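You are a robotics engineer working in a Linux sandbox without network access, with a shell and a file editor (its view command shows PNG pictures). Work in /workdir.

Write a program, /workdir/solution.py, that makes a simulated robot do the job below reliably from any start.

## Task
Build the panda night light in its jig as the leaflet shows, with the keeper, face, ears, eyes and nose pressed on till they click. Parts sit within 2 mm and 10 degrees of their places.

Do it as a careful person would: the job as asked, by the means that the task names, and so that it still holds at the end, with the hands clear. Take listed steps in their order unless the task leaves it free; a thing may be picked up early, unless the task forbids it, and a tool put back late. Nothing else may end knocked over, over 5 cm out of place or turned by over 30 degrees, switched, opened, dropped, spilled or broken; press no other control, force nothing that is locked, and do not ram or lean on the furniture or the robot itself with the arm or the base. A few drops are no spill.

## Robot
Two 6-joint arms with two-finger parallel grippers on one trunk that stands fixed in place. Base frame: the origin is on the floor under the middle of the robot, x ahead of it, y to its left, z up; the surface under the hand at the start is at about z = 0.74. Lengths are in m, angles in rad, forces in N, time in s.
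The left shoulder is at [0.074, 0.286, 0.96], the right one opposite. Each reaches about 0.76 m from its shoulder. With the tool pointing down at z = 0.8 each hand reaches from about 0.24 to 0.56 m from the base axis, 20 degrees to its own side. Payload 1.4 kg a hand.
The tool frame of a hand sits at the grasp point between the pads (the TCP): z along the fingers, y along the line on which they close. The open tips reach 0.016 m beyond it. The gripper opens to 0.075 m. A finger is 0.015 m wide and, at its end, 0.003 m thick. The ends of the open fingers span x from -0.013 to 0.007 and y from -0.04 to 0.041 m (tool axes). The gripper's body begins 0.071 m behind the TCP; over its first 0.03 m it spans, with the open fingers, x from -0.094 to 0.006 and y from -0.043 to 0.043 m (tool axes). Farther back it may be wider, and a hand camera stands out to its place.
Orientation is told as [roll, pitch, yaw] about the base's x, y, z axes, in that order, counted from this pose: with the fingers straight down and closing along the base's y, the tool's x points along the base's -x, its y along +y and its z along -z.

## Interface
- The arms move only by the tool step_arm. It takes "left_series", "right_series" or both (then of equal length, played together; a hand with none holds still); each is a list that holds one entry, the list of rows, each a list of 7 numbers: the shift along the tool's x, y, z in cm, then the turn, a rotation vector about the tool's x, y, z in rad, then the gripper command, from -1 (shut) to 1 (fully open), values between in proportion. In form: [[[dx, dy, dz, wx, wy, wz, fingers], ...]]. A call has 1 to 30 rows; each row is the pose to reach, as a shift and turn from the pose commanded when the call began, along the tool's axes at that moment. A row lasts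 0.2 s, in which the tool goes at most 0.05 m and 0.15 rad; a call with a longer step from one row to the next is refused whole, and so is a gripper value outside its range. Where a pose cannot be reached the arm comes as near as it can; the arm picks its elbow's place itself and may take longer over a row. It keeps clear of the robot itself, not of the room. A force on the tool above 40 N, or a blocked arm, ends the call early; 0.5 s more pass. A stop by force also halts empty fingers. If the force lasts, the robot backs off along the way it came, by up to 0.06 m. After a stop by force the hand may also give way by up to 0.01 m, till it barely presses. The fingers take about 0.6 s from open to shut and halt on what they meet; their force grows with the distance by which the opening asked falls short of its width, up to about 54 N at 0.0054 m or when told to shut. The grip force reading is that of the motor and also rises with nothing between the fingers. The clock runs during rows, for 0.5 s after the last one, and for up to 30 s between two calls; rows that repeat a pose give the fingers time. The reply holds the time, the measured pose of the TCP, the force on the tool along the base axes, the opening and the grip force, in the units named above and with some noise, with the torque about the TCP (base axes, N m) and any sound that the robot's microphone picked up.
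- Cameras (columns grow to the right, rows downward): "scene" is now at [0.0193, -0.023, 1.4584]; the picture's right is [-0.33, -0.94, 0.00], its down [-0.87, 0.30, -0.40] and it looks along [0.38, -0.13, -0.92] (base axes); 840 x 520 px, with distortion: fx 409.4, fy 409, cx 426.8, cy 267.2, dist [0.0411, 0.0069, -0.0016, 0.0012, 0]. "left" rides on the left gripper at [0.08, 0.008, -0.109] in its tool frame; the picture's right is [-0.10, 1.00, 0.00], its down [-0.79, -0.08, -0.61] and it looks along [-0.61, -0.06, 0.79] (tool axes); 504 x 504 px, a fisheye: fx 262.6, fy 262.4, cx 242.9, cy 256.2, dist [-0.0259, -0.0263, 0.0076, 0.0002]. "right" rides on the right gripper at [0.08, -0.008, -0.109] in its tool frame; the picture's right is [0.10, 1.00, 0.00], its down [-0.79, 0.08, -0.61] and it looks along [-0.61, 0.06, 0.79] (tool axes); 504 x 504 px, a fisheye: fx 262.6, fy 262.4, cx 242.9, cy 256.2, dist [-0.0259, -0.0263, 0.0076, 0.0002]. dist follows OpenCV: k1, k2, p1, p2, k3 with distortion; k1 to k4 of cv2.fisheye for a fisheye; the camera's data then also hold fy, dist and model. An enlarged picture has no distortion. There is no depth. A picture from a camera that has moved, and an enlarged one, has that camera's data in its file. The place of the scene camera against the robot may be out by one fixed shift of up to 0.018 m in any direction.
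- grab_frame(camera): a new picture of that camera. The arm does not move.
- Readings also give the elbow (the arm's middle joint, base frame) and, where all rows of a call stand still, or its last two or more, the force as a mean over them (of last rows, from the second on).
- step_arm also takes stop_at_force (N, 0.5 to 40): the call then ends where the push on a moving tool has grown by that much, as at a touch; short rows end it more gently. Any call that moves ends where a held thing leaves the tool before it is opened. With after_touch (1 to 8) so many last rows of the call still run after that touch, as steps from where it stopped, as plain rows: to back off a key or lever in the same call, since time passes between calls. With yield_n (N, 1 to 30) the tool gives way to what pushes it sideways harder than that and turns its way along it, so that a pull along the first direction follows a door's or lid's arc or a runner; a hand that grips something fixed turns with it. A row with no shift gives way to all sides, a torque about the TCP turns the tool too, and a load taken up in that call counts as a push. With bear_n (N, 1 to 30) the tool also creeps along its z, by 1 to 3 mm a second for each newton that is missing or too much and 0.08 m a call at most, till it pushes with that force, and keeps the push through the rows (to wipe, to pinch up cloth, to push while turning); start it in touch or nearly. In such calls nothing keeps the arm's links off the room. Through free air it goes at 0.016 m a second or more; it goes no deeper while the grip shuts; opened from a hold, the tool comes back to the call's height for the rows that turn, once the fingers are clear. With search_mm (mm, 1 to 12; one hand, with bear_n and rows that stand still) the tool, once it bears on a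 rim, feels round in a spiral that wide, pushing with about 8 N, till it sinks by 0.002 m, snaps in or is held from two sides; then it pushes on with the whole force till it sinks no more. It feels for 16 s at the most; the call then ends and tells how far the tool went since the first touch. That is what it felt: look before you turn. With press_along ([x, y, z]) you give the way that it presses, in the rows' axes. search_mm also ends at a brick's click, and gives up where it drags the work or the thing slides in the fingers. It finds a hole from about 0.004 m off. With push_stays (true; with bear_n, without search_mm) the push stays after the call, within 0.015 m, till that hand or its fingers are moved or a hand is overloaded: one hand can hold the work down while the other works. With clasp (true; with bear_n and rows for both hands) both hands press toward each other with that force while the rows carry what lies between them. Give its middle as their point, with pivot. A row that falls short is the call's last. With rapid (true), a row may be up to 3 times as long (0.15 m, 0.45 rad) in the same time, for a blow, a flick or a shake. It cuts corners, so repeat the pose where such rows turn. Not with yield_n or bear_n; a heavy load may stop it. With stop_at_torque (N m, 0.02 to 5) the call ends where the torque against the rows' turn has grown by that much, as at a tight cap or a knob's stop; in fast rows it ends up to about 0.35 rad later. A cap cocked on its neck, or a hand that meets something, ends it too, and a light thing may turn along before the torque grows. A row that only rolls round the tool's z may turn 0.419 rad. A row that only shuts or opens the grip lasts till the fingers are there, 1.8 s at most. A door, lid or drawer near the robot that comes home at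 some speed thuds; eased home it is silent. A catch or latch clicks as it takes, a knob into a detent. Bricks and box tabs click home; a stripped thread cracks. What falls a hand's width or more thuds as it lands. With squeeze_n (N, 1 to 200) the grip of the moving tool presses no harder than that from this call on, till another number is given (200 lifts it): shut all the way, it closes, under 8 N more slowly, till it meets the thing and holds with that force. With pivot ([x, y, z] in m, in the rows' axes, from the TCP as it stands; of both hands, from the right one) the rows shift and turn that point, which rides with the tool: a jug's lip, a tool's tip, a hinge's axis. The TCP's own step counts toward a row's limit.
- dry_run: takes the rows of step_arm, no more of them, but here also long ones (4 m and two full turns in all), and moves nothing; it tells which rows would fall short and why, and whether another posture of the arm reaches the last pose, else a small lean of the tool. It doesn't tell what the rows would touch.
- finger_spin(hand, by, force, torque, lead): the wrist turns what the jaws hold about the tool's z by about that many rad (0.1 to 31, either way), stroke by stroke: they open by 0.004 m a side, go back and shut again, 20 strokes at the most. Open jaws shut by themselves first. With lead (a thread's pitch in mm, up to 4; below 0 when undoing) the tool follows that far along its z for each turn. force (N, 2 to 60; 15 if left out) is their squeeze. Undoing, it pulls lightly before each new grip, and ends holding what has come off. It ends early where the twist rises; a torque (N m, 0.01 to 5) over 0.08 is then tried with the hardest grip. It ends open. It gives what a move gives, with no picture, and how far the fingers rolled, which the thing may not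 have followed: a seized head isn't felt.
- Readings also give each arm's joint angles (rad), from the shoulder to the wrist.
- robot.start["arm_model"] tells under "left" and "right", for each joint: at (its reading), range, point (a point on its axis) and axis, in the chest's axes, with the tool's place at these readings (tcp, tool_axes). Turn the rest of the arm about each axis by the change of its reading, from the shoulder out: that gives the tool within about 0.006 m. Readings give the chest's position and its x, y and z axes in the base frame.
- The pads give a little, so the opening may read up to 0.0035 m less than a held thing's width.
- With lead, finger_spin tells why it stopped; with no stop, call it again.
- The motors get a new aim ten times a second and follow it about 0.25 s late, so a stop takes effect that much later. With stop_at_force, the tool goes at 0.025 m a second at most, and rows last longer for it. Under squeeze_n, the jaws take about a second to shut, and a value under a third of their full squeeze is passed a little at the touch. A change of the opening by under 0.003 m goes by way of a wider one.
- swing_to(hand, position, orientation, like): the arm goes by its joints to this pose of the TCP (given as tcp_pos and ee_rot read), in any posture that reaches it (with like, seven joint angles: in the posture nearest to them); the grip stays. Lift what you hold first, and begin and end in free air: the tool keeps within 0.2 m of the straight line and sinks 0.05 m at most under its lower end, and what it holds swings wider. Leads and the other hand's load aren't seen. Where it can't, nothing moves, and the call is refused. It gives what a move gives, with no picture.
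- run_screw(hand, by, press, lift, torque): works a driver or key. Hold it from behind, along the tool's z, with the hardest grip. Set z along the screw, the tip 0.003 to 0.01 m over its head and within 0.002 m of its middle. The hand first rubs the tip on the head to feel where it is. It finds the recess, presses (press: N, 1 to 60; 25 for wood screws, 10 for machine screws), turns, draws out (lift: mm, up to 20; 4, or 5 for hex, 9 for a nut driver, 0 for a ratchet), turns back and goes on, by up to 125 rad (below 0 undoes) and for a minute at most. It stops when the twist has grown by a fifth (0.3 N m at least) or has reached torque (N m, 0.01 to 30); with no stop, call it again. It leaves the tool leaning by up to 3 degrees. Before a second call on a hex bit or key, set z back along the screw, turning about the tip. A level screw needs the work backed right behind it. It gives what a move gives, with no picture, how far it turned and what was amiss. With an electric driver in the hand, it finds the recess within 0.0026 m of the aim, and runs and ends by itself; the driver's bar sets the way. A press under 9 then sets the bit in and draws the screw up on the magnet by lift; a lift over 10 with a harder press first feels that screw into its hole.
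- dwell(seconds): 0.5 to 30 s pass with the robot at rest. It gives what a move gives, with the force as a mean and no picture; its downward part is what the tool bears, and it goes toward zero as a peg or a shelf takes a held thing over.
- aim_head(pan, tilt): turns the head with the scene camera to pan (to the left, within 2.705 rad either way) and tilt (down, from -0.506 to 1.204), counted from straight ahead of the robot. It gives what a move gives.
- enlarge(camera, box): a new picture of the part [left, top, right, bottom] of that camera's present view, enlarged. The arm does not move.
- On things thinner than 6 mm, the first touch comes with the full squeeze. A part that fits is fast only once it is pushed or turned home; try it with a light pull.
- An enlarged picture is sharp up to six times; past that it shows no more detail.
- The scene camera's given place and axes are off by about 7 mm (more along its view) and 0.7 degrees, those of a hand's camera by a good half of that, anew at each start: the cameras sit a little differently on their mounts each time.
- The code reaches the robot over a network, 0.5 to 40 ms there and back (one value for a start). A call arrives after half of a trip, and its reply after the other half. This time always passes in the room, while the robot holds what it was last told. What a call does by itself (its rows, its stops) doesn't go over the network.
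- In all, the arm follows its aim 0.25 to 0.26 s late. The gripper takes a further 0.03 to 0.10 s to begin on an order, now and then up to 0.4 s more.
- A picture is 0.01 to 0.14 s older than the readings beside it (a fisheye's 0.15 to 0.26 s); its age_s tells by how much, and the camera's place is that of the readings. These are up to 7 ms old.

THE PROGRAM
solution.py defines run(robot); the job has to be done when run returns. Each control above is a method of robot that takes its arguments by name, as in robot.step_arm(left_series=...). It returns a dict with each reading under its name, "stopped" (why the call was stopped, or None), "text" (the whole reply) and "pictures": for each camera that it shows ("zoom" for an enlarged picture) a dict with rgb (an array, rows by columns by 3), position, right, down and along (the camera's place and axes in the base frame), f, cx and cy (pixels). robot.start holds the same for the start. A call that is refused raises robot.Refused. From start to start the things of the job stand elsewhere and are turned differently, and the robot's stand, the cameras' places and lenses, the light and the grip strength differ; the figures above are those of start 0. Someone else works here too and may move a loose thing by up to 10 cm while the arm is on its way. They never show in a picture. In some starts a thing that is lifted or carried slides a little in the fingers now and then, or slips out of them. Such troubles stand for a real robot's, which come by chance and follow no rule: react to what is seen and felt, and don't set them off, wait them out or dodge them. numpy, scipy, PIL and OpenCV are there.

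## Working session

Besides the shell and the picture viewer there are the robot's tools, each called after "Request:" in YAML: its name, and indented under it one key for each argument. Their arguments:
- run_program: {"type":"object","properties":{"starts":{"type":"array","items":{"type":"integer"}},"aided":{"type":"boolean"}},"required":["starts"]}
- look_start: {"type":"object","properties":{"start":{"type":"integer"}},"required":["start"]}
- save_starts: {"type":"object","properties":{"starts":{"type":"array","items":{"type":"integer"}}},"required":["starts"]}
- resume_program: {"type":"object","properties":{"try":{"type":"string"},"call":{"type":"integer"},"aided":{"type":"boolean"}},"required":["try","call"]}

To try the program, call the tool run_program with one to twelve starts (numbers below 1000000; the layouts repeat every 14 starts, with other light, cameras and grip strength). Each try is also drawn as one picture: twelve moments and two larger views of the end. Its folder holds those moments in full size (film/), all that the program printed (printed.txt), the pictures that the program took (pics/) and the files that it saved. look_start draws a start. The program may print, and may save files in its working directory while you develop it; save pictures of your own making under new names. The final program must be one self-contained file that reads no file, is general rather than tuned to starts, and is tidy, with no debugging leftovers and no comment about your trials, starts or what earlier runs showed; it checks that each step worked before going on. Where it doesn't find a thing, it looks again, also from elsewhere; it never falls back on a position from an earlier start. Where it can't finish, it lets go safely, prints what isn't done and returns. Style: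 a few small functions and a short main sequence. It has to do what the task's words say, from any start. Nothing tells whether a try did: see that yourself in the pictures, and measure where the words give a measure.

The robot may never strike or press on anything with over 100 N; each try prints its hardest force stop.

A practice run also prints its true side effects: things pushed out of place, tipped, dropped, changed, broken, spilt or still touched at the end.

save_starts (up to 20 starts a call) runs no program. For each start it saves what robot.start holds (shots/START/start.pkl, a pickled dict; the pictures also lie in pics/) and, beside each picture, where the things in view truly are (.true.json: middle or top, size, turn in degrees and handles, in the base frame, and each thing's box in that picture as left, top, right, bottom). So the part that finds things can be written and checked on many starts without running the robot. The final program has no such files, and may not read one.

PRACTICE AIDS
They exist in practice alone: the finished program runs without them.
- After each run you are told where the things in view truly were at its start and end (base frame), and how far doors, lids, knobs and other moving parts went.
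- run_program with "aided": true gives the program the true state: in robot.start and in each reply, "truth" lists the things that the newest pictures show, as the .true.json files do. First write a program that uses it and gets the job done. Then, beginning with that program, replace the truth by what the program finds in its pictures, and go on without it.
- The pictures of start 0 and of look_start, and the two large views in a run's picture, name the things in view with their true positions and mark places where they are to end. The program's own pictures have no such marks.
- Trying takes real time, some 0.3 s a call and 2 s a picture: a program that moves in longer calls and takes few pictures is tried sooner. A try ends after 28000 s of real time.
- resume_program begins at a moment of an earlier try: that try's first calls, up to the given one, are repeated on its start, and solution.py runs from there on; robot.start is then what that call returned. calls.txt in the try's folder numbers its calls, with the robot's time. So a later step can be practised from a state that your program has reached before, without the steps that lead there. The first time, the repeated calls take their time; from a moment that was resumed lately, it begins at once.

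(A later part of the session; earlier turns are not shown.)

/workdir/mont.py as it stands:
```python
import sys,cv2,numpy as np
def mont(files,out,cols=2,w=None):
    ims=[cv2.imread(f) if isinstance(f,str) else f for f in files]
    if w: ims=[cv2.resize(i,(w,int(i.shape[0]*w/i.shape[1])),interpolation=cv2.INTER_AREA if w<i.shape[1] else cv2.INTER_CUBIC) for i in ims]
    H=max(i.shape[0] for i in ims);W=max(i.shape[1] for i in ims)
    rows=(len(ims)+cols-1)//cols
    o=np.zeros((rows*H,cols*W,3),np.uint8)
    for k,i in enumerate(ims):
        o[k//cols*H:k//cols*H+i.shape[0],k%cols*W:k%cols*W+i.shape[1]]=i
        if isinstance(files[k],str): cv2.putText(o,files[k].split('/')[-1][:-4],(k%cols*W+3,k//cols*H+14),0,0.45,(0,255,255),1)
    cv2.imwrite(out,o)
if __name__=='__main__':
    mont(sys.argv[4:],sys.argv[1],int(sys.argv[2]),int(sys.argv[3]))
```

```bash
cd /workdir && sed -n 1120,1596p solution.py
```

```text
PROBES = (0, 0, 0, 1, -1, 0, 2, -2, 0, 1, -1, 3, -3, 0)  # mm along the line of sight, where a picture tells least


def is_seated(kind, part, seat, ray):
    """Whether a part is in its seat, but for the click; along the line of sight a picture tells less than across it."""
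    off = diff(part, seat)
    across = np.cross(off[:3] - Z * np.clip(off[2], 0, 2 * MM) * kind.snaps, ray)
    return (norm(across) < (2 if kind.snaps else 1.4) * MM and off[2] < 3.5 * MM
            and norm(off[3:]) * kind.shape.radius < 2.4 * MM)


def miss(kind, part, seat):
    """How far a part's lowest point is from the mouth of its seat."""
    tip = Z * kind.shape.corners[:, 2].min()
    return carry(part, tip) - carry(seat, tip + Z * kind.entry)


def misjudged(off, ray):
    """The error along the line of sight that makes a touching part seem off the surface."""
    return ray * np.clip(off[2] * ray[2] / (ray[2] ** 2 + 0.07), -3.5 * MM, 3.5 * MM)


class Job:
    def __init__(self, robot):
        self.robot = Listener(robot)
        self.arms = [Arm(self.robot, side) for side in ("left", "right")]
        self.lens = self.eye = self.bench = None
        self.in_vain = []

    def prepare(self):
        for arm in self.arms:
            arm.swing(self.home(arm))
        self.find_bench()
        self.survey()
        for arm in self.arms:
            self.calibrate(arm)

    def home(self, arm):
        return arm.chain.inverse(pose((0.2, 0.4 if arm.side == "left" else -0.4, 1.0), DOWN))[0]

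    def other(self, arm):
        return self.arms[arm is self.arms[0]]

    def travel(self, arm, q, opening=0.075):
        """Moves an arm clear of things, once the other one is out of its way."""
        self.retire(self.other(arm))
        self.follow(arm, q, opening)

    def follow(self, arm, q, opening):
        way = np.repeat(route(self.bench, arm, q, opening), 2, axis=0)
        if abs(opening - arm.opening) > 5 * MM:
            arm.opening = min(opening, arm.opening)
            arm.play(way[:2])
        arm.opening = opening
        arm.play(way, 0.025 if arm.load else 0.04)

    def retire(self, arm):
        if norm(arm.aim - self.home(arm)) > 0.01:
            self.follow(arm, self.home(arm), arm.opening)
            arm.swing(self.home(arm))

    def park(self):
        for arm in self.arms:
            self.retire(arm)

    def scene(self, point, radius):
        picture = enlarge(self.robot, "scene", self.lens, carry(inv(self.eye), point), radius)
        return View(picture, self.eye)

    def find_bench(self):
        """Finds the jig and the leaflet; from here on, the jig sets the frame in which all is placed."""
        for pan in (0, 0.3, -0.3):
            self.robot.aim_head(pan=pan, tilt=0.98)
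            self.lens = dict(self.robot.grab_frame(camera="scene")["pictures"]["scene"], gains=1)
            self.eye = camera_pose(self.lens)
            whole, shifts = View(self.lens, self.eye), grid(span(0.22, 0.004), span(0.28, 0.004), [0])
            T = max((whole.sweep(JIG, pose((0.44, 0, 0.772)) @ turn(Z, a * DEG), shifts, 4 * MM)
                     for a in span(24, 12)), key=lambda s: s[0])[1]
            view = self.scene(T[:3, 3], 0.08)
            T = view.sweep(JIG, T, view.around(T, 10 * MM, 24 * MM, MM), 2 * MM)[1]
            share, T = view.fit(JIG, T, spread(10, 15, 1, 6), reaches=(3, 3, 2, 2, 1.4, 1, 0.7, 0.5, 0.5))
            if share > 0.5:
                break
        else:
            raise Trouble("the jig is not to be seen")
        self.lens["gains"] = view.whitening(T)
        jig = pose(T[:3, 3]) @ turn(Z, rotvec(T[:3, :3])[2])
        self.eye = whole.camera = jig @ inv(T) @ self.eye
        shifts = grid(span(0.08, 0.004), span(0.1, 0.005), [0])
        leaflet = max((whole.sweep(LEAFLET, jig @ spot(150, 0, TABLE) @ turn(Z, a * DEG), shifts, 6 * MM)
                       for a in span(12, 2)), key=lambda s: s[0])[1]
        self.bench = Bench(jig, leaflet)

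    def calibrate(self, arm):
        """Finds the fingertips in the hand's camera, then learns the arm's errors from views of the jig."""
        jig, seen, been, good = self.bench.jig, [], [], 0
        for _ in range(11):
            if good:
                q = outlooks(self.bench, arm)
                q = q[cdist(q, been, "seuclidean", V=[0.25, 0.25, 0.25, 1, 1, 3]).min(1).argmax()]
            else:
                q = arm.joints(vantage(self.bench, [arm], carry(jig, Z * 0.01), 0.085, seen)[1])[0]
            seen, been = seen + [carry(arm.tool(q), arm.mount[:3, 3])], been + [q]
            try:
                self.travel(arm, q)
            except Trouble:
                self.retire(arm)
                continue
            if not good:
                self.find_fingers(arm)
            view, wide = arm.look(jig[:3, 3], 0.095), 1.2 if good > 2 else 2.5
            shifts = view.around(jig, 14 * MM * wide, 10 * MM * wide, 1.5 * MM)
            T = max((view.sweep(JIG, jig @ turn(Z, a * DEG), shifts, 2.5 * MM) for a in span(2 * wide, 4)),
                    key=lambda s: s[0])[1]
            share, T = view.fit(JIG, T, spread(20, 20, 5, 5), reaches=(4, 3, 3, 2, 2, 1.4, 1, 0.7, 0.5, 0.35, 0.25))
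            if share > 0.52:
                arm.learn(T, jig)
                arm.lens["gains"] *= view.whitening(T)
                good += 1
            if good == 7:
                break
        if good < 4:
            raise Trouble(f"the {arm.side} hand's camera does not find the jig")
        q = arm.chain.inverse(pose((0.22, 0, 0.85), DOWN))[0]
        self.bench.place_plate(diff(arm.tool(q), arm.chain.forward(q))[:3])

    def find_fingers(self, arm):
        view = View(arm.look(carry(arm.tool(), Z * 0.008), 0.058).picture, arm.mount)
        tips, T = fingers(arm.gap, FINGER[:5]), np.eye(4)
        T = view.sweep(tips, T, view.around(T, 11 * MM, 12 * MM, 0.6 * MM), 0.8 * MM)[1]
        share, T = view.fit(tips, T, spread(5, 5, 0.01, 0.01), reaches=(1, 0.7, 0.5, 0.35, 0.25))
        if share > 0.5:
            arm.mount = pose(-T[:3, 3]) @ arm.mount

    def survey(self):
        """Clears the view and lists the loose parts that the head's camera sees."""
        self.park()
        self.bench.loose = []
        return self.sightings(self.scene(carry(self.bench.jig, np.array([-10, -20, MAT]) * MM), 0.21))

    def scan(self, place):
        """Lists more loose parts, which a hand's camera sees round a place."""
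        point = carry(self.bench.jig, np.array([*place, MAT]) * MM)
        arm, T = vantage(self.bench, self.arms, point, 0.12, slant=12, ahead=52)
        self.travel(arm, arm.joints(T)[0])
        view = arm.look(point, 0.17)
        view.covers = [(HAND, arm.tool())]
        return self.sightings(view)

    def sightings(self, view):
        """Notes the parts in a view that are not known yet; returns them as (paint, place, area)."""
        bench, found = self.bench, []
        for paint, point, area in sorted(bench.blobs(view), key=lambda b: b[2]):
            local = carry(inv(bench.jig), point) / MM
            if any(beside(p, local) < 3 for p in bench.loose):
                continue
            if paint == "pink" and area < 60:
                if not bench.has(FACES):
                    match, T = bench.identify(view, FACES, point, 0.032)
                    if match > 0.45:
                        found.append(("white", carry(T, FACE.middle), FACES.area))
                        bench.loose.append(bench.prism(FACES, T))
            elif area > (100 if paint == "black" else 25):
                top = (bench.ground(point)[0] - bench.jig[2, 3]) / MM + {"gold": 9, "green": 12}.get(paint, 17)
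                found.append((paint, point, area))
                if beside(FITTINGS[2], local) > 0:
                    bench.loose.append((*local[:2], *[np.sqrt(area / np.pi)] * 3, top, 0))
        return found

    def watch(self, point, radius, seen=(), slant=48):
        """Brings one of the hands' cameras close to a place; returns that arm."""
        arm, T = vantage(self.bench, self.arms, point, 0.028 + radius * 0.6, seen, slant)
        self.travel(arm, arm.joints(T)[0])
        return arm

    def inspect(self, kind, point):
        """The pose of a part of this kind near a point, or None if there is none."""
        seen, best, radius = [], (0.58, None), kind.shape.radius + 0.022
        for _ in range(3):
            view = self.watch(point, radius, seen).look(point, radius)
            seen.append(view.camera[:3, 3])
            alike = [EARS, EYES] if kind.paint == "black" else [kind]
            fits = [(*self.bench.identify(view, k, point, 0.014), k) for k in alike]
            match, T, winner = max(fits, key=lambda fit: fit[0])
            if match > best[0]:
                best = match, T if winner is kind else None
            if match > 0.7 or match < 0.2 * len(seen):
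                break
        return best[1]

    def find(self, kind):
        """Looks for a part with the head's camera, then with the hands' cameras from all round."""
        for place in [None, *LOOKOUTS]:
            found = [s for s in (self.scan(place) if place else self.survey()) if s[0] == kind.paint]
            for _, point, _ in sorted(found, key=lambda s: abs(np.log(s[2] / kind.area))):
                if not any(k is kind and norm(point - p) < 8 * MM for k, p in self.in_vain):
                    T = self.inspect(kind, point)
                    if T is not None:
                        return T
                    self.in_vain.append((kind, point))
        self.in_vain = []
        raise Trouble(f"the {kind.name} is not to be found")

    def opening(self, hand, width, skip, plays=(16, 12, 9, 7, 5, 3.5)):
        """The gap that leaves the fingers most room between a part and what stands round it."""
        gaps = np.minimum(width + np.array(plays) * MM, 0.075)
        clear = self.bench.clearance(hand_at(np.array([hand] * len(gaps)), gaps), BALLS[:, 3], skip).min(1)
        return gaps[np.argmax(np.minimum(clear, (gaps - width) / 2 / MM))]

    def arrive(self, arm, hand, above, opening=0):
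        """Brings a hand to rest above a pose, ready to come down on it."""
        arm.prepare(hand)
        self.travel(arm, arm.joints(lifted(hand, above + STROKE))[0], opening)
        arm.hover(lifted(hand, above), 1.2 * MM)

    def confirm(self, kind, move):
        """Looks again at a part from just above it; returns its pose as the hand's camera has it now."""
        covers, T = self.bench.covers(), move.part
        view = move.arm.look(carry(T, kind.shape.middle), kind.shape.radius + 0.016)
        match, now = view.locate(kind, T, view.around(T, 7 * MM, 3 * MM, 0.7 * MM), spread(2.5, 1.6, 1.5, 4), covers)
        if match < 0.42 or norm(diff(now, T)[3:]) > 12 * DEG:
            raise Trouble(f"the {kind.name} is not where it was")
        return now

    def pick(self, kind, move):
        arm, hand = move.arm, move.hand
        above = carry(move.part, kind.shape.corners)[:, 2].max() - carry(hand, Z * 0.016)[2] + 7 * MM
        self.arrive(arm, hand, above, self.opening(hand, move.width, carry(move.part, kind.shape.middle)))
        now = self.confirm(kind, move)
        hand = now @ inv(move.part) @ hand
        short = arm.descend(hand, free=False)
        if norm(short[:2]) > 2.5 * MM and short[2] > -3.5 * MM:  # higher up, something is in the way
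            arm.slide(hand)
        left = diff(hand, arm.tool())[:3] @ hand[:3, :3] / MM
        if (abs(left - Z) > ((6.5, 5, 5) if move.way == "out" else (3.5, 3.5, 4))).any():
            arm.rise(above)
            raise Trouble(f"the fingers do not get round the {kind.name}")
        held = inv(hand) @ now
        held[[0, 2], 3] = (inv(arm.tool()) @ now)[[0, 2], 3]
        arm.relax()
        arm.grip(0, squeeze_n=45)
        arm.load = kind, held
        arm.rise(0.025)
        self.check_grip(move)
        if kind is BLADES and move.way == "seat":  # its bright stem shows better here than in the white shell
            self.grasped(arm, arm.look(carry(arm.tool() @ held, BLADE.middle), 0.05), PITCHES)

    def check_grip(self, move):
        least = move.width / 2 if move.way == "out" else move.width - 4 * MM
        if not least < move.arm.gap < move.width + (4 if move.way == "out" else 2) * MM:
            raise Trouble("the part is not firmly between the fingers")

    def grasped(self, arm, view, pitches):
        """Notes how the held part lies in the fingers. If it may have slid there, these turns are tried too."""
        kind, held = arm.load
        close = View(view.picture, arm.mount, [(fingers(arm.gap + MM, FINGER), np.eye(4))])
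        give = np.array([0.8 * MM, 0.5 * MM, 0.8 * MM, 0.7 * DEG, (3 if any(pitches) else 1.5) * DEG, 0.7 * DEG])
        best, middle = close.fit(kind.shape, held, give, reaches=FINE)[1], pose(carry(held, kind.shape.middle))
        match = close.match(kind, best)
        for pitch in pitches:
            if match < (0.52 if pitch else 0.72):
                T = middle @ turn(Y, pitch * DEG) @ inv(middle) @ held
                shifts = close.around(T, 6.5 * MM, 0, 0.3 * MM)
                T = close.sweep(kind.shape, T, shifts[abs(shifts[:, 1]) < MM], 0.6 * MM, paint=kind.paint)[1]
                T = close.fit(kind.shape, T, give, reaches=FINE)[1]
                if close.match(kind, T) > max(0.44, match + 0.1):
                    best, match = T, close.match(kind, T)
        arm.load = kind, best
        if any(pitches) and match < 0.42:
            raise Trouble(f"the {kind.name} is askew in the fingers")

    def look_at_work(self, arm, seat, radius=0.05):
        return arm.look((seat[:3, 3] + carry(self.bench.jig, Z * 0.02)) / 2, radius)

    def seat_in(self, view, seat, covers):
        """Where a view shows the seat of a part."""
        jig, closed = self.bench.jig, self.bench.has(FACES)
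        covers = [*covers, *((kind.shape, T) for kind, T in self.bench.built if kind.round or not closed)]
        shifts, yaws = view.around(jig, 7 * MM, 3 * MM, 0.7 * MM), turn(Z, SHELL_PLAY)
        if closed:
            share, work, how = 0, HEAD, dict(spread=spread(3, 3, 2.5, 2), covers=covers)
            starts = [view.sweep(HEAD, jig @ yaw, shifts, 1.2 * MM, covers)[1] for yaw in yaws]
        else:
            T = view.sweep(JIG, jig, shifts, 1.2 * MM, covers)[1]
            share, T = view.fit(JIG, T, spread(3, 3, 1, 1.5), covers=covers)
            starts, work, how = T @ yaws, SHELL, dict(spread=spread(1, 0.5, 0.3, 1), covers=covers, reaches=FINE)
        found, T = view.fit(work, max((view.fit(work, T, **how) for T in starts), key=lambda fit: fit[0])[1], **how)
        if max(share, found) < 0.3:
            raise Trouble("the work is not to be seen in the jig")
        return T @ inv(jig) @ seat

    def sight(self, kind, move, pitches=()):
        """Looks at the held part over the work: its pose, its seat, and the way to the camera."""
        arm = move.arm
        self.check_grip(move)
        view = self.look_at_work(arm, move.end, 0.06 if kind is FACES else 0.05)
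        self.grasped(arm, view, pitches)
        part = arm.tool() @ arm.load[1]
        seat = self.seat_in(view, move.end, [(kind.shape, part)])
        return part, seat, unit(view.camera[:3, 3] - part[:3, 3])

    def entry(self, kind, move, pitches=PITCHES):
        """The pose of the hand at which the held part is about to enter its seat."""
        return pose(Z * kind.entry) @ self.sight(kind, move, pitches)[1] @ inv(move.arm.load[1])

    def feel(self, kind, move):
        """Touches the held part's peg down on the face; returns by how much the camera misjudges its distance."""
        arm, jig = move.arm, self.bench.jig
        flat = np.clip(carry(inv(jig), move.end[:3, 3]) / MM - 7.5 * X, (-18, -20, 30.4), (16, 20, 30.4))
        move = move._replace(end=pose(carry(jig, flat * MM), move.end[:3, :3]))
        self.arrive(arm, pose(Z * kind.entry) @ move.end @ inv(arm.load[1]), 0.007)
        arm.descend(self.entry(kind, move), free=False, beyond=6 * MM)
        arm.relax()
        part, seat, ray = self.sight(kind, move)
        arm.rise(0.012)
        if abs(miss(kind, part, seat)[2]) > 4 * MM:
            raise Trouble(f"the {kind.name} is not held where it seems")
        return misjudged(miss(kind, part, seat), ray)

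    def peck(self, kind, arm, hand, push):
        """Brings the held part down on the mouth of its seat and beyond; returns how deep it went before any push."""
        arm.descend(hand, free=False, beyond=4.5 * MM if kind is EARS else min(kind.entry + 4 * MM, 13 * MM))
        depth = (hand - arm.tool())[2, 3]
        if kind is BLADES and depth > 2.6 * MM:
            arm.slide(pose(-Z * (kind.entry + 3 * MM)) @ hand)
        if kind.push and (kind is not BLADES or depth > 2.6 * MM):
            arm.press(push)
        return depth

    def insert(self, kind, move):
        """Sets the held part into its seat; after a miss, what the touch showed corrects the aim.
        An ear's tab tips under a push, so an ear is only slipped in."""
        arm, outward = move.arm, unit((move.end - self.bench.jig)[:3, 3] * [1, 1, 0] + 1e-9)
        shift = felt = self.feel(kind, move) if kind.round else np.zeros(3)
        entry = pose(Z * kind.entry) @ move.end @ inv(arm.load[1])
        for k, probe in enumerate(PROBES):
            if k % 4 == 0:
                self.arrive(arm, pose(shift) @ entry, 0.014 if kind is EARS else 0.007)
                entry = self.entry(kind, move, (0,) if kind is BLADES and k < 8 else PITCHES)
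            probe = unit(entry[:3, :3] @ (arm.mount - arm.load[1])[:3, 3]) * [1, 1, 0] * probe * MM
            depth = self.peck(kind, arm, pose(shift + probe) @ entry, kind.push + k / 2)
            if self.robot.clicks:
                return
            if kind is EARS and (shift - felt)[2] - depth > 3 * MM:  # it has caught on the edge of the face
                shift = shift + probe + outward * 2 * MM
                arm.rise(0.008)
                continue
            arm.relax()
            part, seat, ray = self.sight(kind, move)
            off = miss(kind, part, seat)
            lag = Z * min(k, 4) * 0.3 * MM * (kind in (EYES, NOSES))  # fingertips on the face keep a peg half in
            if is_seated(kind, pose(-felt - lag) @ part, seat, ray) or kind is BLADES and off[2] < -6 * MM:
                return arm.press(*PUSHES * (kind in (KEEPERS, FACES)))
            if off[2] > -4 * MM:
                bias = misjudged(off, ray) if (off - felt)[2] < 3 * MM else felt
                shift = (shift - (off - bias - probe) * (0.8 if k == 0 else 0.55)) * [1, 1, 0] + Z * bias[2]
            arm.rise(0.008 - min(off[2], 0))
            if norm(shift[:2]) > 7 * MM:
                shift = felt
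        raise Trouble(f"the {kind.name} does not go in")

    def seat(self, kind, move):
        """Brings the held part to its seat and lets go of it there."""
        self.insert(kind, move)
        self.release(move.arm)

    def thumb(self, kind, seat):
        """Presses a part home with the fingertips."""
        arm, hand, gap = plan_press(self.bench, self.arms, kind, seat)
        self.arrive(arm, hand, 0.012, gap)
        view = self.look_at_work(arm, seat)
        there = self.seat_in(view, seat, [(kind.shape, seat)])
        hand = pose((there - seat)[:3, 3]) @ hand
        arm.descend(hand, free=False, beyond=4 * MM)
        arm.press(10, *PUSHES[:2 if kind.round else None], lever=(there - hand)[:3, 3] * [0.3, 0.3, 0])
        arm.rise(0.025)

    def sits(self, kind, seat):
        """Whether a hand's camera shows a part in its seat."""
        view = self.look_at_work(self.watch(carry(seat, Z * 0.008), 0.05, slant=33), seat, 0.055)
        there = self.seat_in(view, seat, [(kind.shape, seat)])
        covers = [(HOLLOW_JIG, there @ inv(seat) @ self.bench.jig)]
        match, T = view.locate(kind, there, view.around(there, 4 * MM, 0, 0.5 * MM), spread(2, 2, 3, 3), covers)
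        return match > 0.45 and is_seated(kind, T, there, unit(view.camera[:3, 3] - T[:3, 3]))

    def is_home(self, kind, move):
        """Whether a part has clicked or, if it is one that does not, lies in its seat."""
        for _ in range(3):
            if self.robot.clicks:
                return True
            if not self.sits(kind, move.end):
                return False
            if not kind.snaps:
                return True
            self.thumb(kind, move.end)
        return bool(self.robot.clicks or kind.round and self.robot.pops)  # the pop may have been a neighbour's

    def release(self, arm):
        kind, held = arm.load
        if not (kind.round and self.robot.clicks):  # a peg would pop out again as the arm springs back
            arm.relax()
        arm.load = None
        arm.grip(self.opening(arm.tool(), arm.gap + MM, carry(arm.tool() @ held, kind.shape.middle), (6, 4.5, 3)))
        arm.rise(0.025)

    def set_down(self, arm, end):
        hand = end @ inv(arm.load[1])
        self.arrive(arm, hand, 0.007)
        arm.descend(lifted(hand, -0.001), free=False)
        self.release(arm)

    def recover(self):
        """After a trouble: takes both hands back, which makes their aim sure again, and lays down what they hold."""
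        for arm in self.arms:
            if arm.load and (self.robot.clicks or arm.gap < MM):
                self.release(arm)
            elif arm.load:
                arm.rise(0.025)
            self.retire(arm)
            if arm.load:
                self.set_down(arm, plan_drop(self.bench, arm))

    def perform(self, kind, move):
        """Makes one move; returns where the part lies then, if that is on the bench."""
        self.pick(kind, move)
        if move.way == "seat":
            return self.seat(kind, move)
        self.set_down(move.arm, move.end)
        return self.inspect(kind, carry(move.end, kind.shape.middle))

    def install(self, kind, place):
        """Brings a part to its seat, by way of the mat where it has to be turned upright."""
        seat, T, move, failed, troubled, self.robot.clicks = self.bench.jig @ place, None, None, [], False, 0
        for _ in range(16):
            try:
                if troubled:
                    self.recover()
                troubled = False
                if move and move.way == "seat" and self.is_home(kind, move):
                    print(f"The {kind.name} is in.")
                    return self.bench.built.append((kind, seat))
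                move = plan_move(self.bench, self.arms, kind, self.find(kind) if T is None else T, seat, failed)
                T = self.perform(kind, move)
            except Trouble as trouble:
                print(f"Trying again: {trouble}.")
                T, failed, troubled = None, failed + [move.hand if move else np.eye(4)], True
        raise Trouble(f"the {kind.name} is not in")

    def finish(self):
        """Lets go of all and takes both hands back."""
        for _ in range(3 if self.bench else 0):
            with suppress(Trouble):
                return self.recover()

    def tighten(self):
        """Presses the nose, the eyes and the ears again, as long as one of them has popped loose."""
        due = sum(kind.snaps for kind, _ in self.bench.built)
        for kind, seat in 2 * self.bench.built[::-1]:
            if kind.round and self.robot.snaps - self.robot.pops < due:
                self.robot.clicks = 0
                with suppress(Trouble):
                    self.thumb(kind, seat)
        if self.robot.snaps - self.robot.pops < due:
            raise Trouble("a part has not clicked again")


def run(robot):
    job = Job(robot)
    try:
        job.prepare()
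        for kind, place in STEPS:
            job.install(kind, place)
        job.tighten()
    except Trouble as trouble:
        missing = STEPS[len(job.bench.built):] if job.bench else STEPS
        print(f"Not finished: {trouble}. Not in yet: {', '.join(kind.name for kind, _ in missing) or 'nothing'}.")
    job.finish()
```

```bash
cd /workdir && P=runs/042_start110/pics; python3 mont.py m.png 8 200 $(ls $P/*.png | tail -88) && echo ok
```

```text
ok
```

View /workdir/m.png

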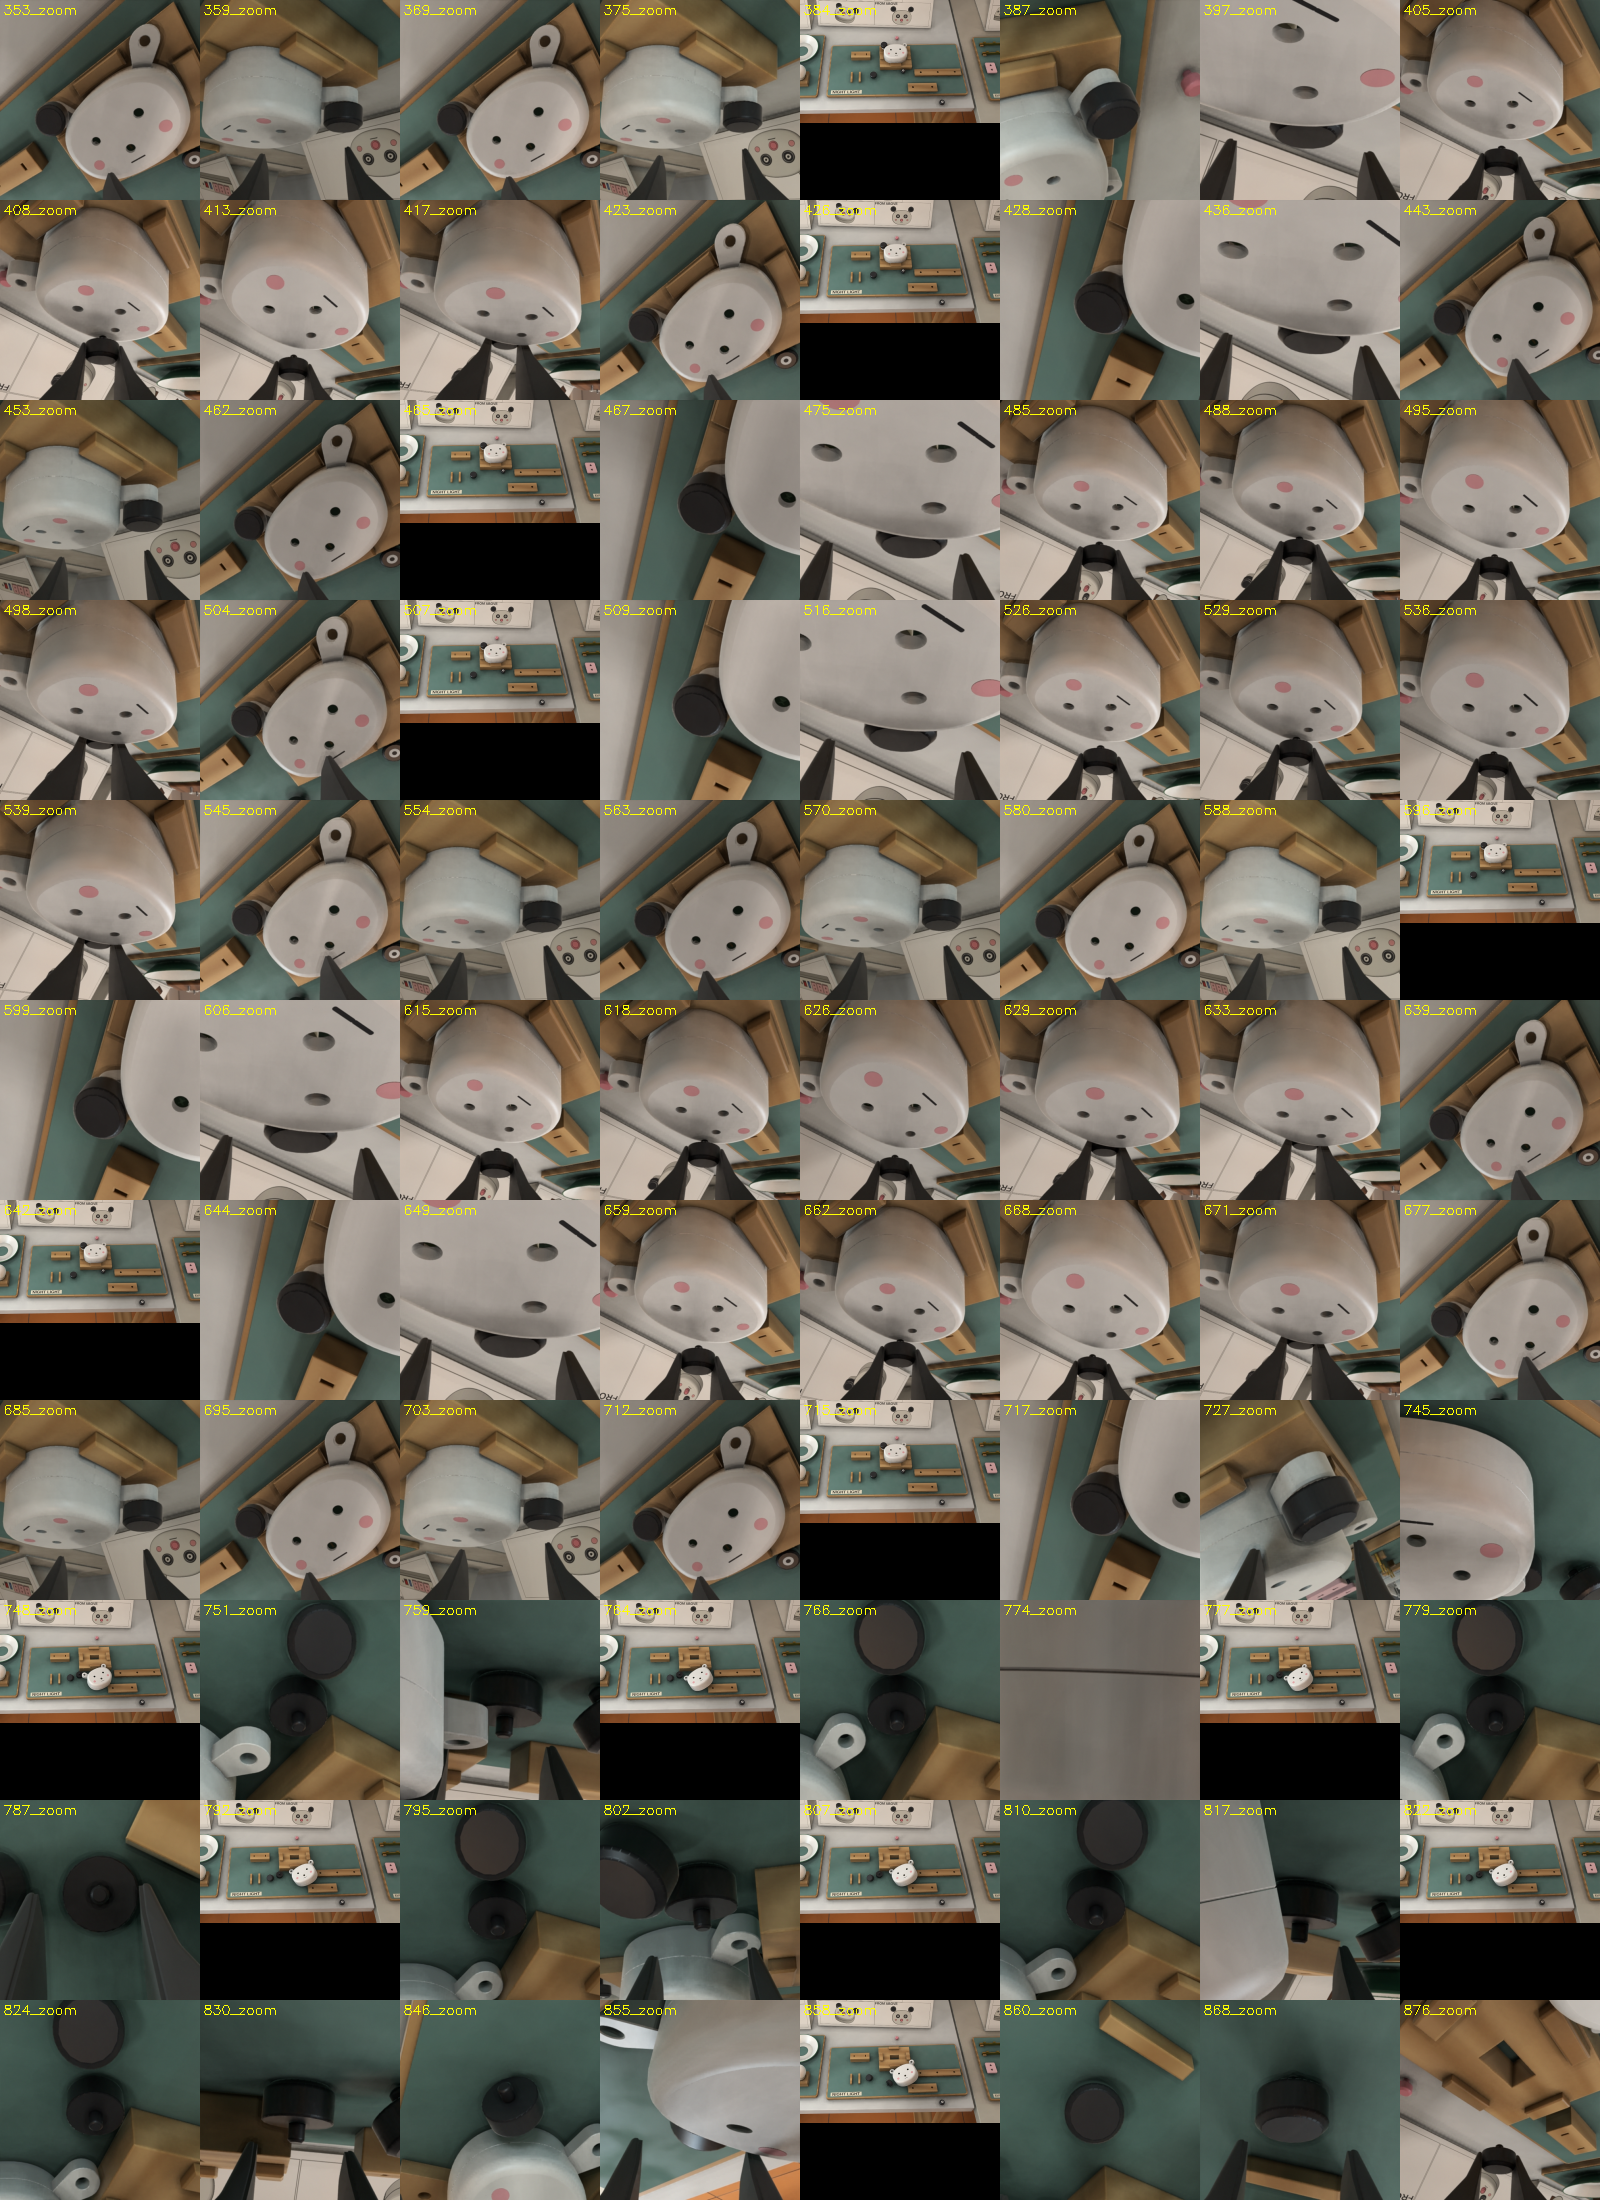

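```bash
cd /workdir; nproc; for d in runs/040* runs/041* runs/042*; do echo $d $(stat -c '%y' $d/solution.py | cut -c12-19) $(stat -c '%y' $d/pics/$(ls $d/pics | head -1) | cut -c12-19) $(stat -c '%y' $d/film.png | cut -c12-19) $(tail -1 $d/calls.txt); done; sed -n 1075,1091p solution.py; grep -n "PUSHES =" solution.py; sed -n 505,528p solution.py; sed -n 664,728p solution.py; sed -n 262,292p solution.py
```

```text
2
runs/040_start100 12:01:15 00:00:00 00:00:00 443 1306.6 s swing_to
runs/040_start101 12:01:14 00:00:00 00:00:00 558 1806.6 s swing_to
runs/040_start102 12:01:39 00:00:00 00:00:00 713 2154.0 s swing_to
runs/040_start103 12:01:13 00:00:00 00:00:00 462 1405.4 s swing_to
runs/040_start104 12:01:14 00:00:00 00:00:00 680 2023.0 s swing_to
runs/041_start105 12:50:20 00:00:00 00:00:00 407 1191.0 s swing_to
runs/041_start106 12:49:52 00:00:00 00:00:00 444 1239.7 s swing_to
runs/041_start107 12:49:52 00:00:00 00:00:00 468 1353.6 s swing_to
runs/041_start108 12:49:53 00:00:00 00:00:00 467 1344.1 s swing_to
runs/041_start109 12:49:53 00:00:00 00:00:00 634 1923.5 s swing_to
runs/042_start110 13:39:37 00:00:00 00:00:00 822 2932.7 s step_arm
runs/042_start111 13:39:41 00:00:00 00:00:00 747 2368.6 s swing_to
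runs/042_start112 13:39:41 00:00:00 00:00:00 673 2169.6 s swing_to
runs/042_start113 13:39:40 00:00:00 00:00:00 520 1591.8 s swing_to
def plan_press(bench, arms, kind, seat):
    """An arm, a pose of its hand and the gap of its fingers for pressing a part home with the fingertips.
    An ear's tab has nothing under it, so there the second fingertip holds the face down."""
    top = carry(seat, Z * kind.shape.corners[:, 2].max())
    hands, gap = pose(top) @ stances(0.016), 0
    if kind is EARS:
        face = carry(bench.jig @ FACE_SEAT, Z * FACE_SOLID[:, 2].max())
        y = unit(top - face)
        x = unit(np.cross(Z, y))
        bridge, gap = pose((top + face) / 2, np.c_[x, y, np.cross(x, y)]), norm(top - face) - 2.4 * MM
        hands = np.concatenate([bridge @ turn(Z, a) @ turn(Y, span(45, 5) * DEG) @ spot(0, 0, -16) for a in (0, np.pi)])
    hands = hands @ pose(X * np.clip(hands[:, 2, :1] * 30, -4, 5) * MM)  # a leaning tip touches with its corner
    a, i = cheapest([pose_costs(bench, arm, lifted(hands, 4 * MM), gap, top + Z * 2 * MM) for arm in arms],
                    f"press the {kind.name} home")
    return arms[a], hands[i], gap


1118:PUSHES = (14, 18, 22, 25)  # N
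    return pose(-way_in(T) * height) @ T


class Listener:
    """The robot, with counts of the sounds that its replies tell of: a pop undoes a snap.
    `clicks` is what is left of them for the part at hand."""

    def __init__(self, robot):
        self.robot, self.start, self.snaps, self.pops, self.clicks = robot, robot.start, 0, 0, 0

    def __getattr__(self, name):
        def call(**arguments):
            try:
                reply = getattr(self.robot, name)(**arguments)
            except self.robot.Refused as refusal:
                raise Trouble(f"{name} was refused: {refusal}") from refusal
            for sound in re.findall("snap|click|pop", " ".join(re.findall("heard.*", reply["text"]))):
                if sound == "pop":
                    self.pops, self.clicks = self.pops + 1, max(0, self.clicks - 1)
                else:
                    self.snaps, self.clicks = self.snaps + 1, self.clicks + 1
            return reply
        return call

    def grip(self, opening, **options):
        self.opening = opening
        self.play([self.aim] * (3 if opening else 5), **options)

    def prepare(self, T):
        """Lays out a straight way down to a pose on which every joint slides, so that friction repeats."""
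        J = self.chain.jacobian(self.joints(T)[0])
        straight, tilt = np.linalg.solve(J, np.array([[*way_in(T) * STROKE, 0, 0, 0], [0, 0, 0, *J[3:, 1]]]).T).T
        stroke = max((straight + tilt * a for a in span(0.07, 0.01)),
                     key=lambda s: min(1.2, *abs(s / SLIDE)[1:4]) - 4 * norm(J[3:] @ s))
        early = np.where(stroke < 0, -1, 1) * np.maximum(SLIDE - abs(stroke), 0)
        left = np.linspace(1, 0, 13)[:, None] ** 1.7
        self.stroke, self.strokes = -stroke * left - early * np.maximum(3 * left - 2, 0), 0

    def lead(self, down=True):
        """How far each joint's aim must run ahead of it on the stroke."""
        forward = (self.stroke[0] < 0) == down
        return np.where(forward, self.drag[0], -self.drag[1])

    def descend(self, T, free=True, beyond=0):
        """Comes down the stroke to a pose and slowly on beyond it; returns what is left to go.
        In free air, the joints' drag is learnt from that."""
        q = self.joints(T)[0]
        top, way = q + self.stroke[0] + self.lead(down=False), list(q + self.stroke[1:])
        for depth in np.linspace(0, 1, 1 + int(beyond / MM * 1.2)) ** 1.4 * beyond:
            way.append(self.joints(lifted(T, -depth))[0])
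        self.play([top, top, top, *(way + self.lead())], 0.02)
        T = lifted(T, -beyond)
        if free:
            self.strokes, short = self.strokes + 1, self.aim - self.lead() - self.q
            for way, sign in enumerate((1, -1)):
                self.drag[way] += sign * (sign * self.stroke[0] < 0) * short / min(self.strokes, 2.5)
            self.drag = np.clip(self.drag, DRAG - 0.03, DRAG + 0.03)
        return diff(T, self.tool())

    def hover(self, T, within):
        """Comes down to a pose in free air till it is met."""
        return any(norm(self.descend(T)[:3]) < within and self.strokes > 1 for _ in range(4))

    def bend(self, force, lever=(0, 0, 0)):
        """How far the joints' springs must be wound for the hand to bear down, at a lever from its tool point."""
        return np.r_[Z, np.cross(lever, Z)] @ self.chain.jacobian(self.q) * -force / STIFFNESS

    def slide(self, T, pace=0.005, force=0):
        """Goes straight to a near pose."""
        step, rows = self.joints(T)[0] - self.q, int(norm(diff(T, self.tool())[:3]) / pace) + 2
        self.play(self.q + self.bend(force) + np.clip(3 * step, -DRAG, DRAG) + np.linspace(0 * step, step, rows))

    def rise(self, height):
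        self.slide(lifted(self.tool(), height))

    def press(self, *forces, lever=(0, 0, 0)):
        """Bears down on what the hand touches, harder and harder till it clicks."""
        for force in forces:
            if self.robot.clicks:
                return
            bend = self.bend(force, lever)
            with suppress(Stopped):
                self.play([self.q + bend + np.clip(bend, -DRAG, DRAG)] * 2, 0.008)

    def relax(self):
        self.play([self.q] * 2)


# ---------------------------------------------------------------- the bench
def button_kind(name, shape, paint, area, r, side, tilts, push):
    """A round part on a peg; it rests upright, upside down, on its side and in the given tilts."""
    return Kind(name, shape, paint, area, [(0, 2 * r, 0)], (0, side), 24, [(0, a, 0) for a in (0, 180, 90, *tilts)],
                entry=6, push=push, snaps=True, tipping=[((0, 97.5, 0), 2)],
                skews=[(0, 2 * r + 1.5, 0, roll) for roll in (-20, 20)])


BLADES = Kind("blade", BLADE, "gold", 120, [(0, 5.8, 5), (90, 10, 3)], (0, 8), 2,
              [(90, 0, 0), (0, 90, 0)], entry=18.3, push=8, snaps=False)
KEEPERS = Kind("keeper", KEEPER, "orange", 520, [(0, 25.8, 8), (90, 17, 7)], (0, 11.8), 2,
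               [(0, 0, 0), (0, 90, 0), (90, 0, 0), (180, 0, 0)], entry=8.8, push=10, snaps=True,
               tipping=[((0, 30, 0), 0), ((30, 0, 0), 0), ((0, 105, 0), 1)], widest=20,
               skews=[(90 + a, 22, 0) for a in (-22, 22)] + [(a, 29, 0) for a in (-22, 22)]
               + [(0, 28, 8, roll) for roll in (-20, 20)])
CIRCUITS = Kind("circuit board", CIRCUIT, "green", 2000, [(a, 13.1, 0) for a in range(0, 180, 15)], (4, 10.2), 2,
                [(0, 0, 0)], entry=5.3, push=7, snaps=False)
FACES = Kind("face", FACE, "white", 4000, [(90, 60, 0), (270, 60, 0)], (0, 11.2), 1,
             [(0, 0, 0)], entry=5, push=10, snaps=True,
             skews=[(side + a, width, 0, roll) for side in (90, 270) for roll in (-10, 0, 10)
                    for a, width in ((-30, 66), (-15, 62), (0, 60), (15, 62), (30, 66))])
EARS = button_kind("ear", EAR, "black", 420, 11, 8.7, [33], push=0)
EYES = button_kind("eye", EYE, "black", 240, 8, 5.8, [44], push=6)
NOSES = button_kind("nose", NOSE, "pink", 160, 6, 6.1, [], push=6)

# The leaflet's steps, with each part's place in the jig's frame: x toward the ears, origin under the shell.
STEPS = [(BLADES, spot(0, 6.35, 2.8)), (BLADES, spot(0, -6.35, 2.8)), (KEEPERS, spot(0, 0, 2.8)),
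         (CIRCUITS, spot(0, 0, 15.5)), (FACES, FACE_SEAT),
         (EARS, spot(33.3, 34.5, 14.4)), (EARS, spot(33.3, -34.5, 14.4)),
         (EYES, spot(5.05, 14.9, 30.4)), (EYES, spot(5.05, -14.9, 30.4)), (NOSES, spot(-10.9, 0, 30.4))]
```

```bash
cd /workdir && P=runs/042_start110/pics; ls $P/*.png | tail -100 | head -14; python3 mont.py m.png 4 400 $(ls $P/*.png | tail -96 | head -12) $P/554_zoom.png $P/685_zoom.png $P/727_zoom.png $P/745_zoom.png
```

```text
runs/042_start110/pics/273_zoom.png
runs/042_start110/pics/283_zoom.png
runs/042_start110/pics/288_zoom.png
runs/042_start110/pics/297_zoom.png
runs/042_start110/pics/300_zoom.png
runs/042_start110/pics/308_zoom.png
runs/042_start110/pics/318_zoom.png
runs/042_start110/pics/321_zoom.png
runs/042_start110/pics/326_zoom.png
runs/042_start110/pics/329_zoom.png
runs/042_start110/pics/336_zoom.png
runs/042_start110/pics/343_zoom.png
runs/042_start110/pics/353_zoom.png
runs/042_start110/pics/359_zoom.png
```

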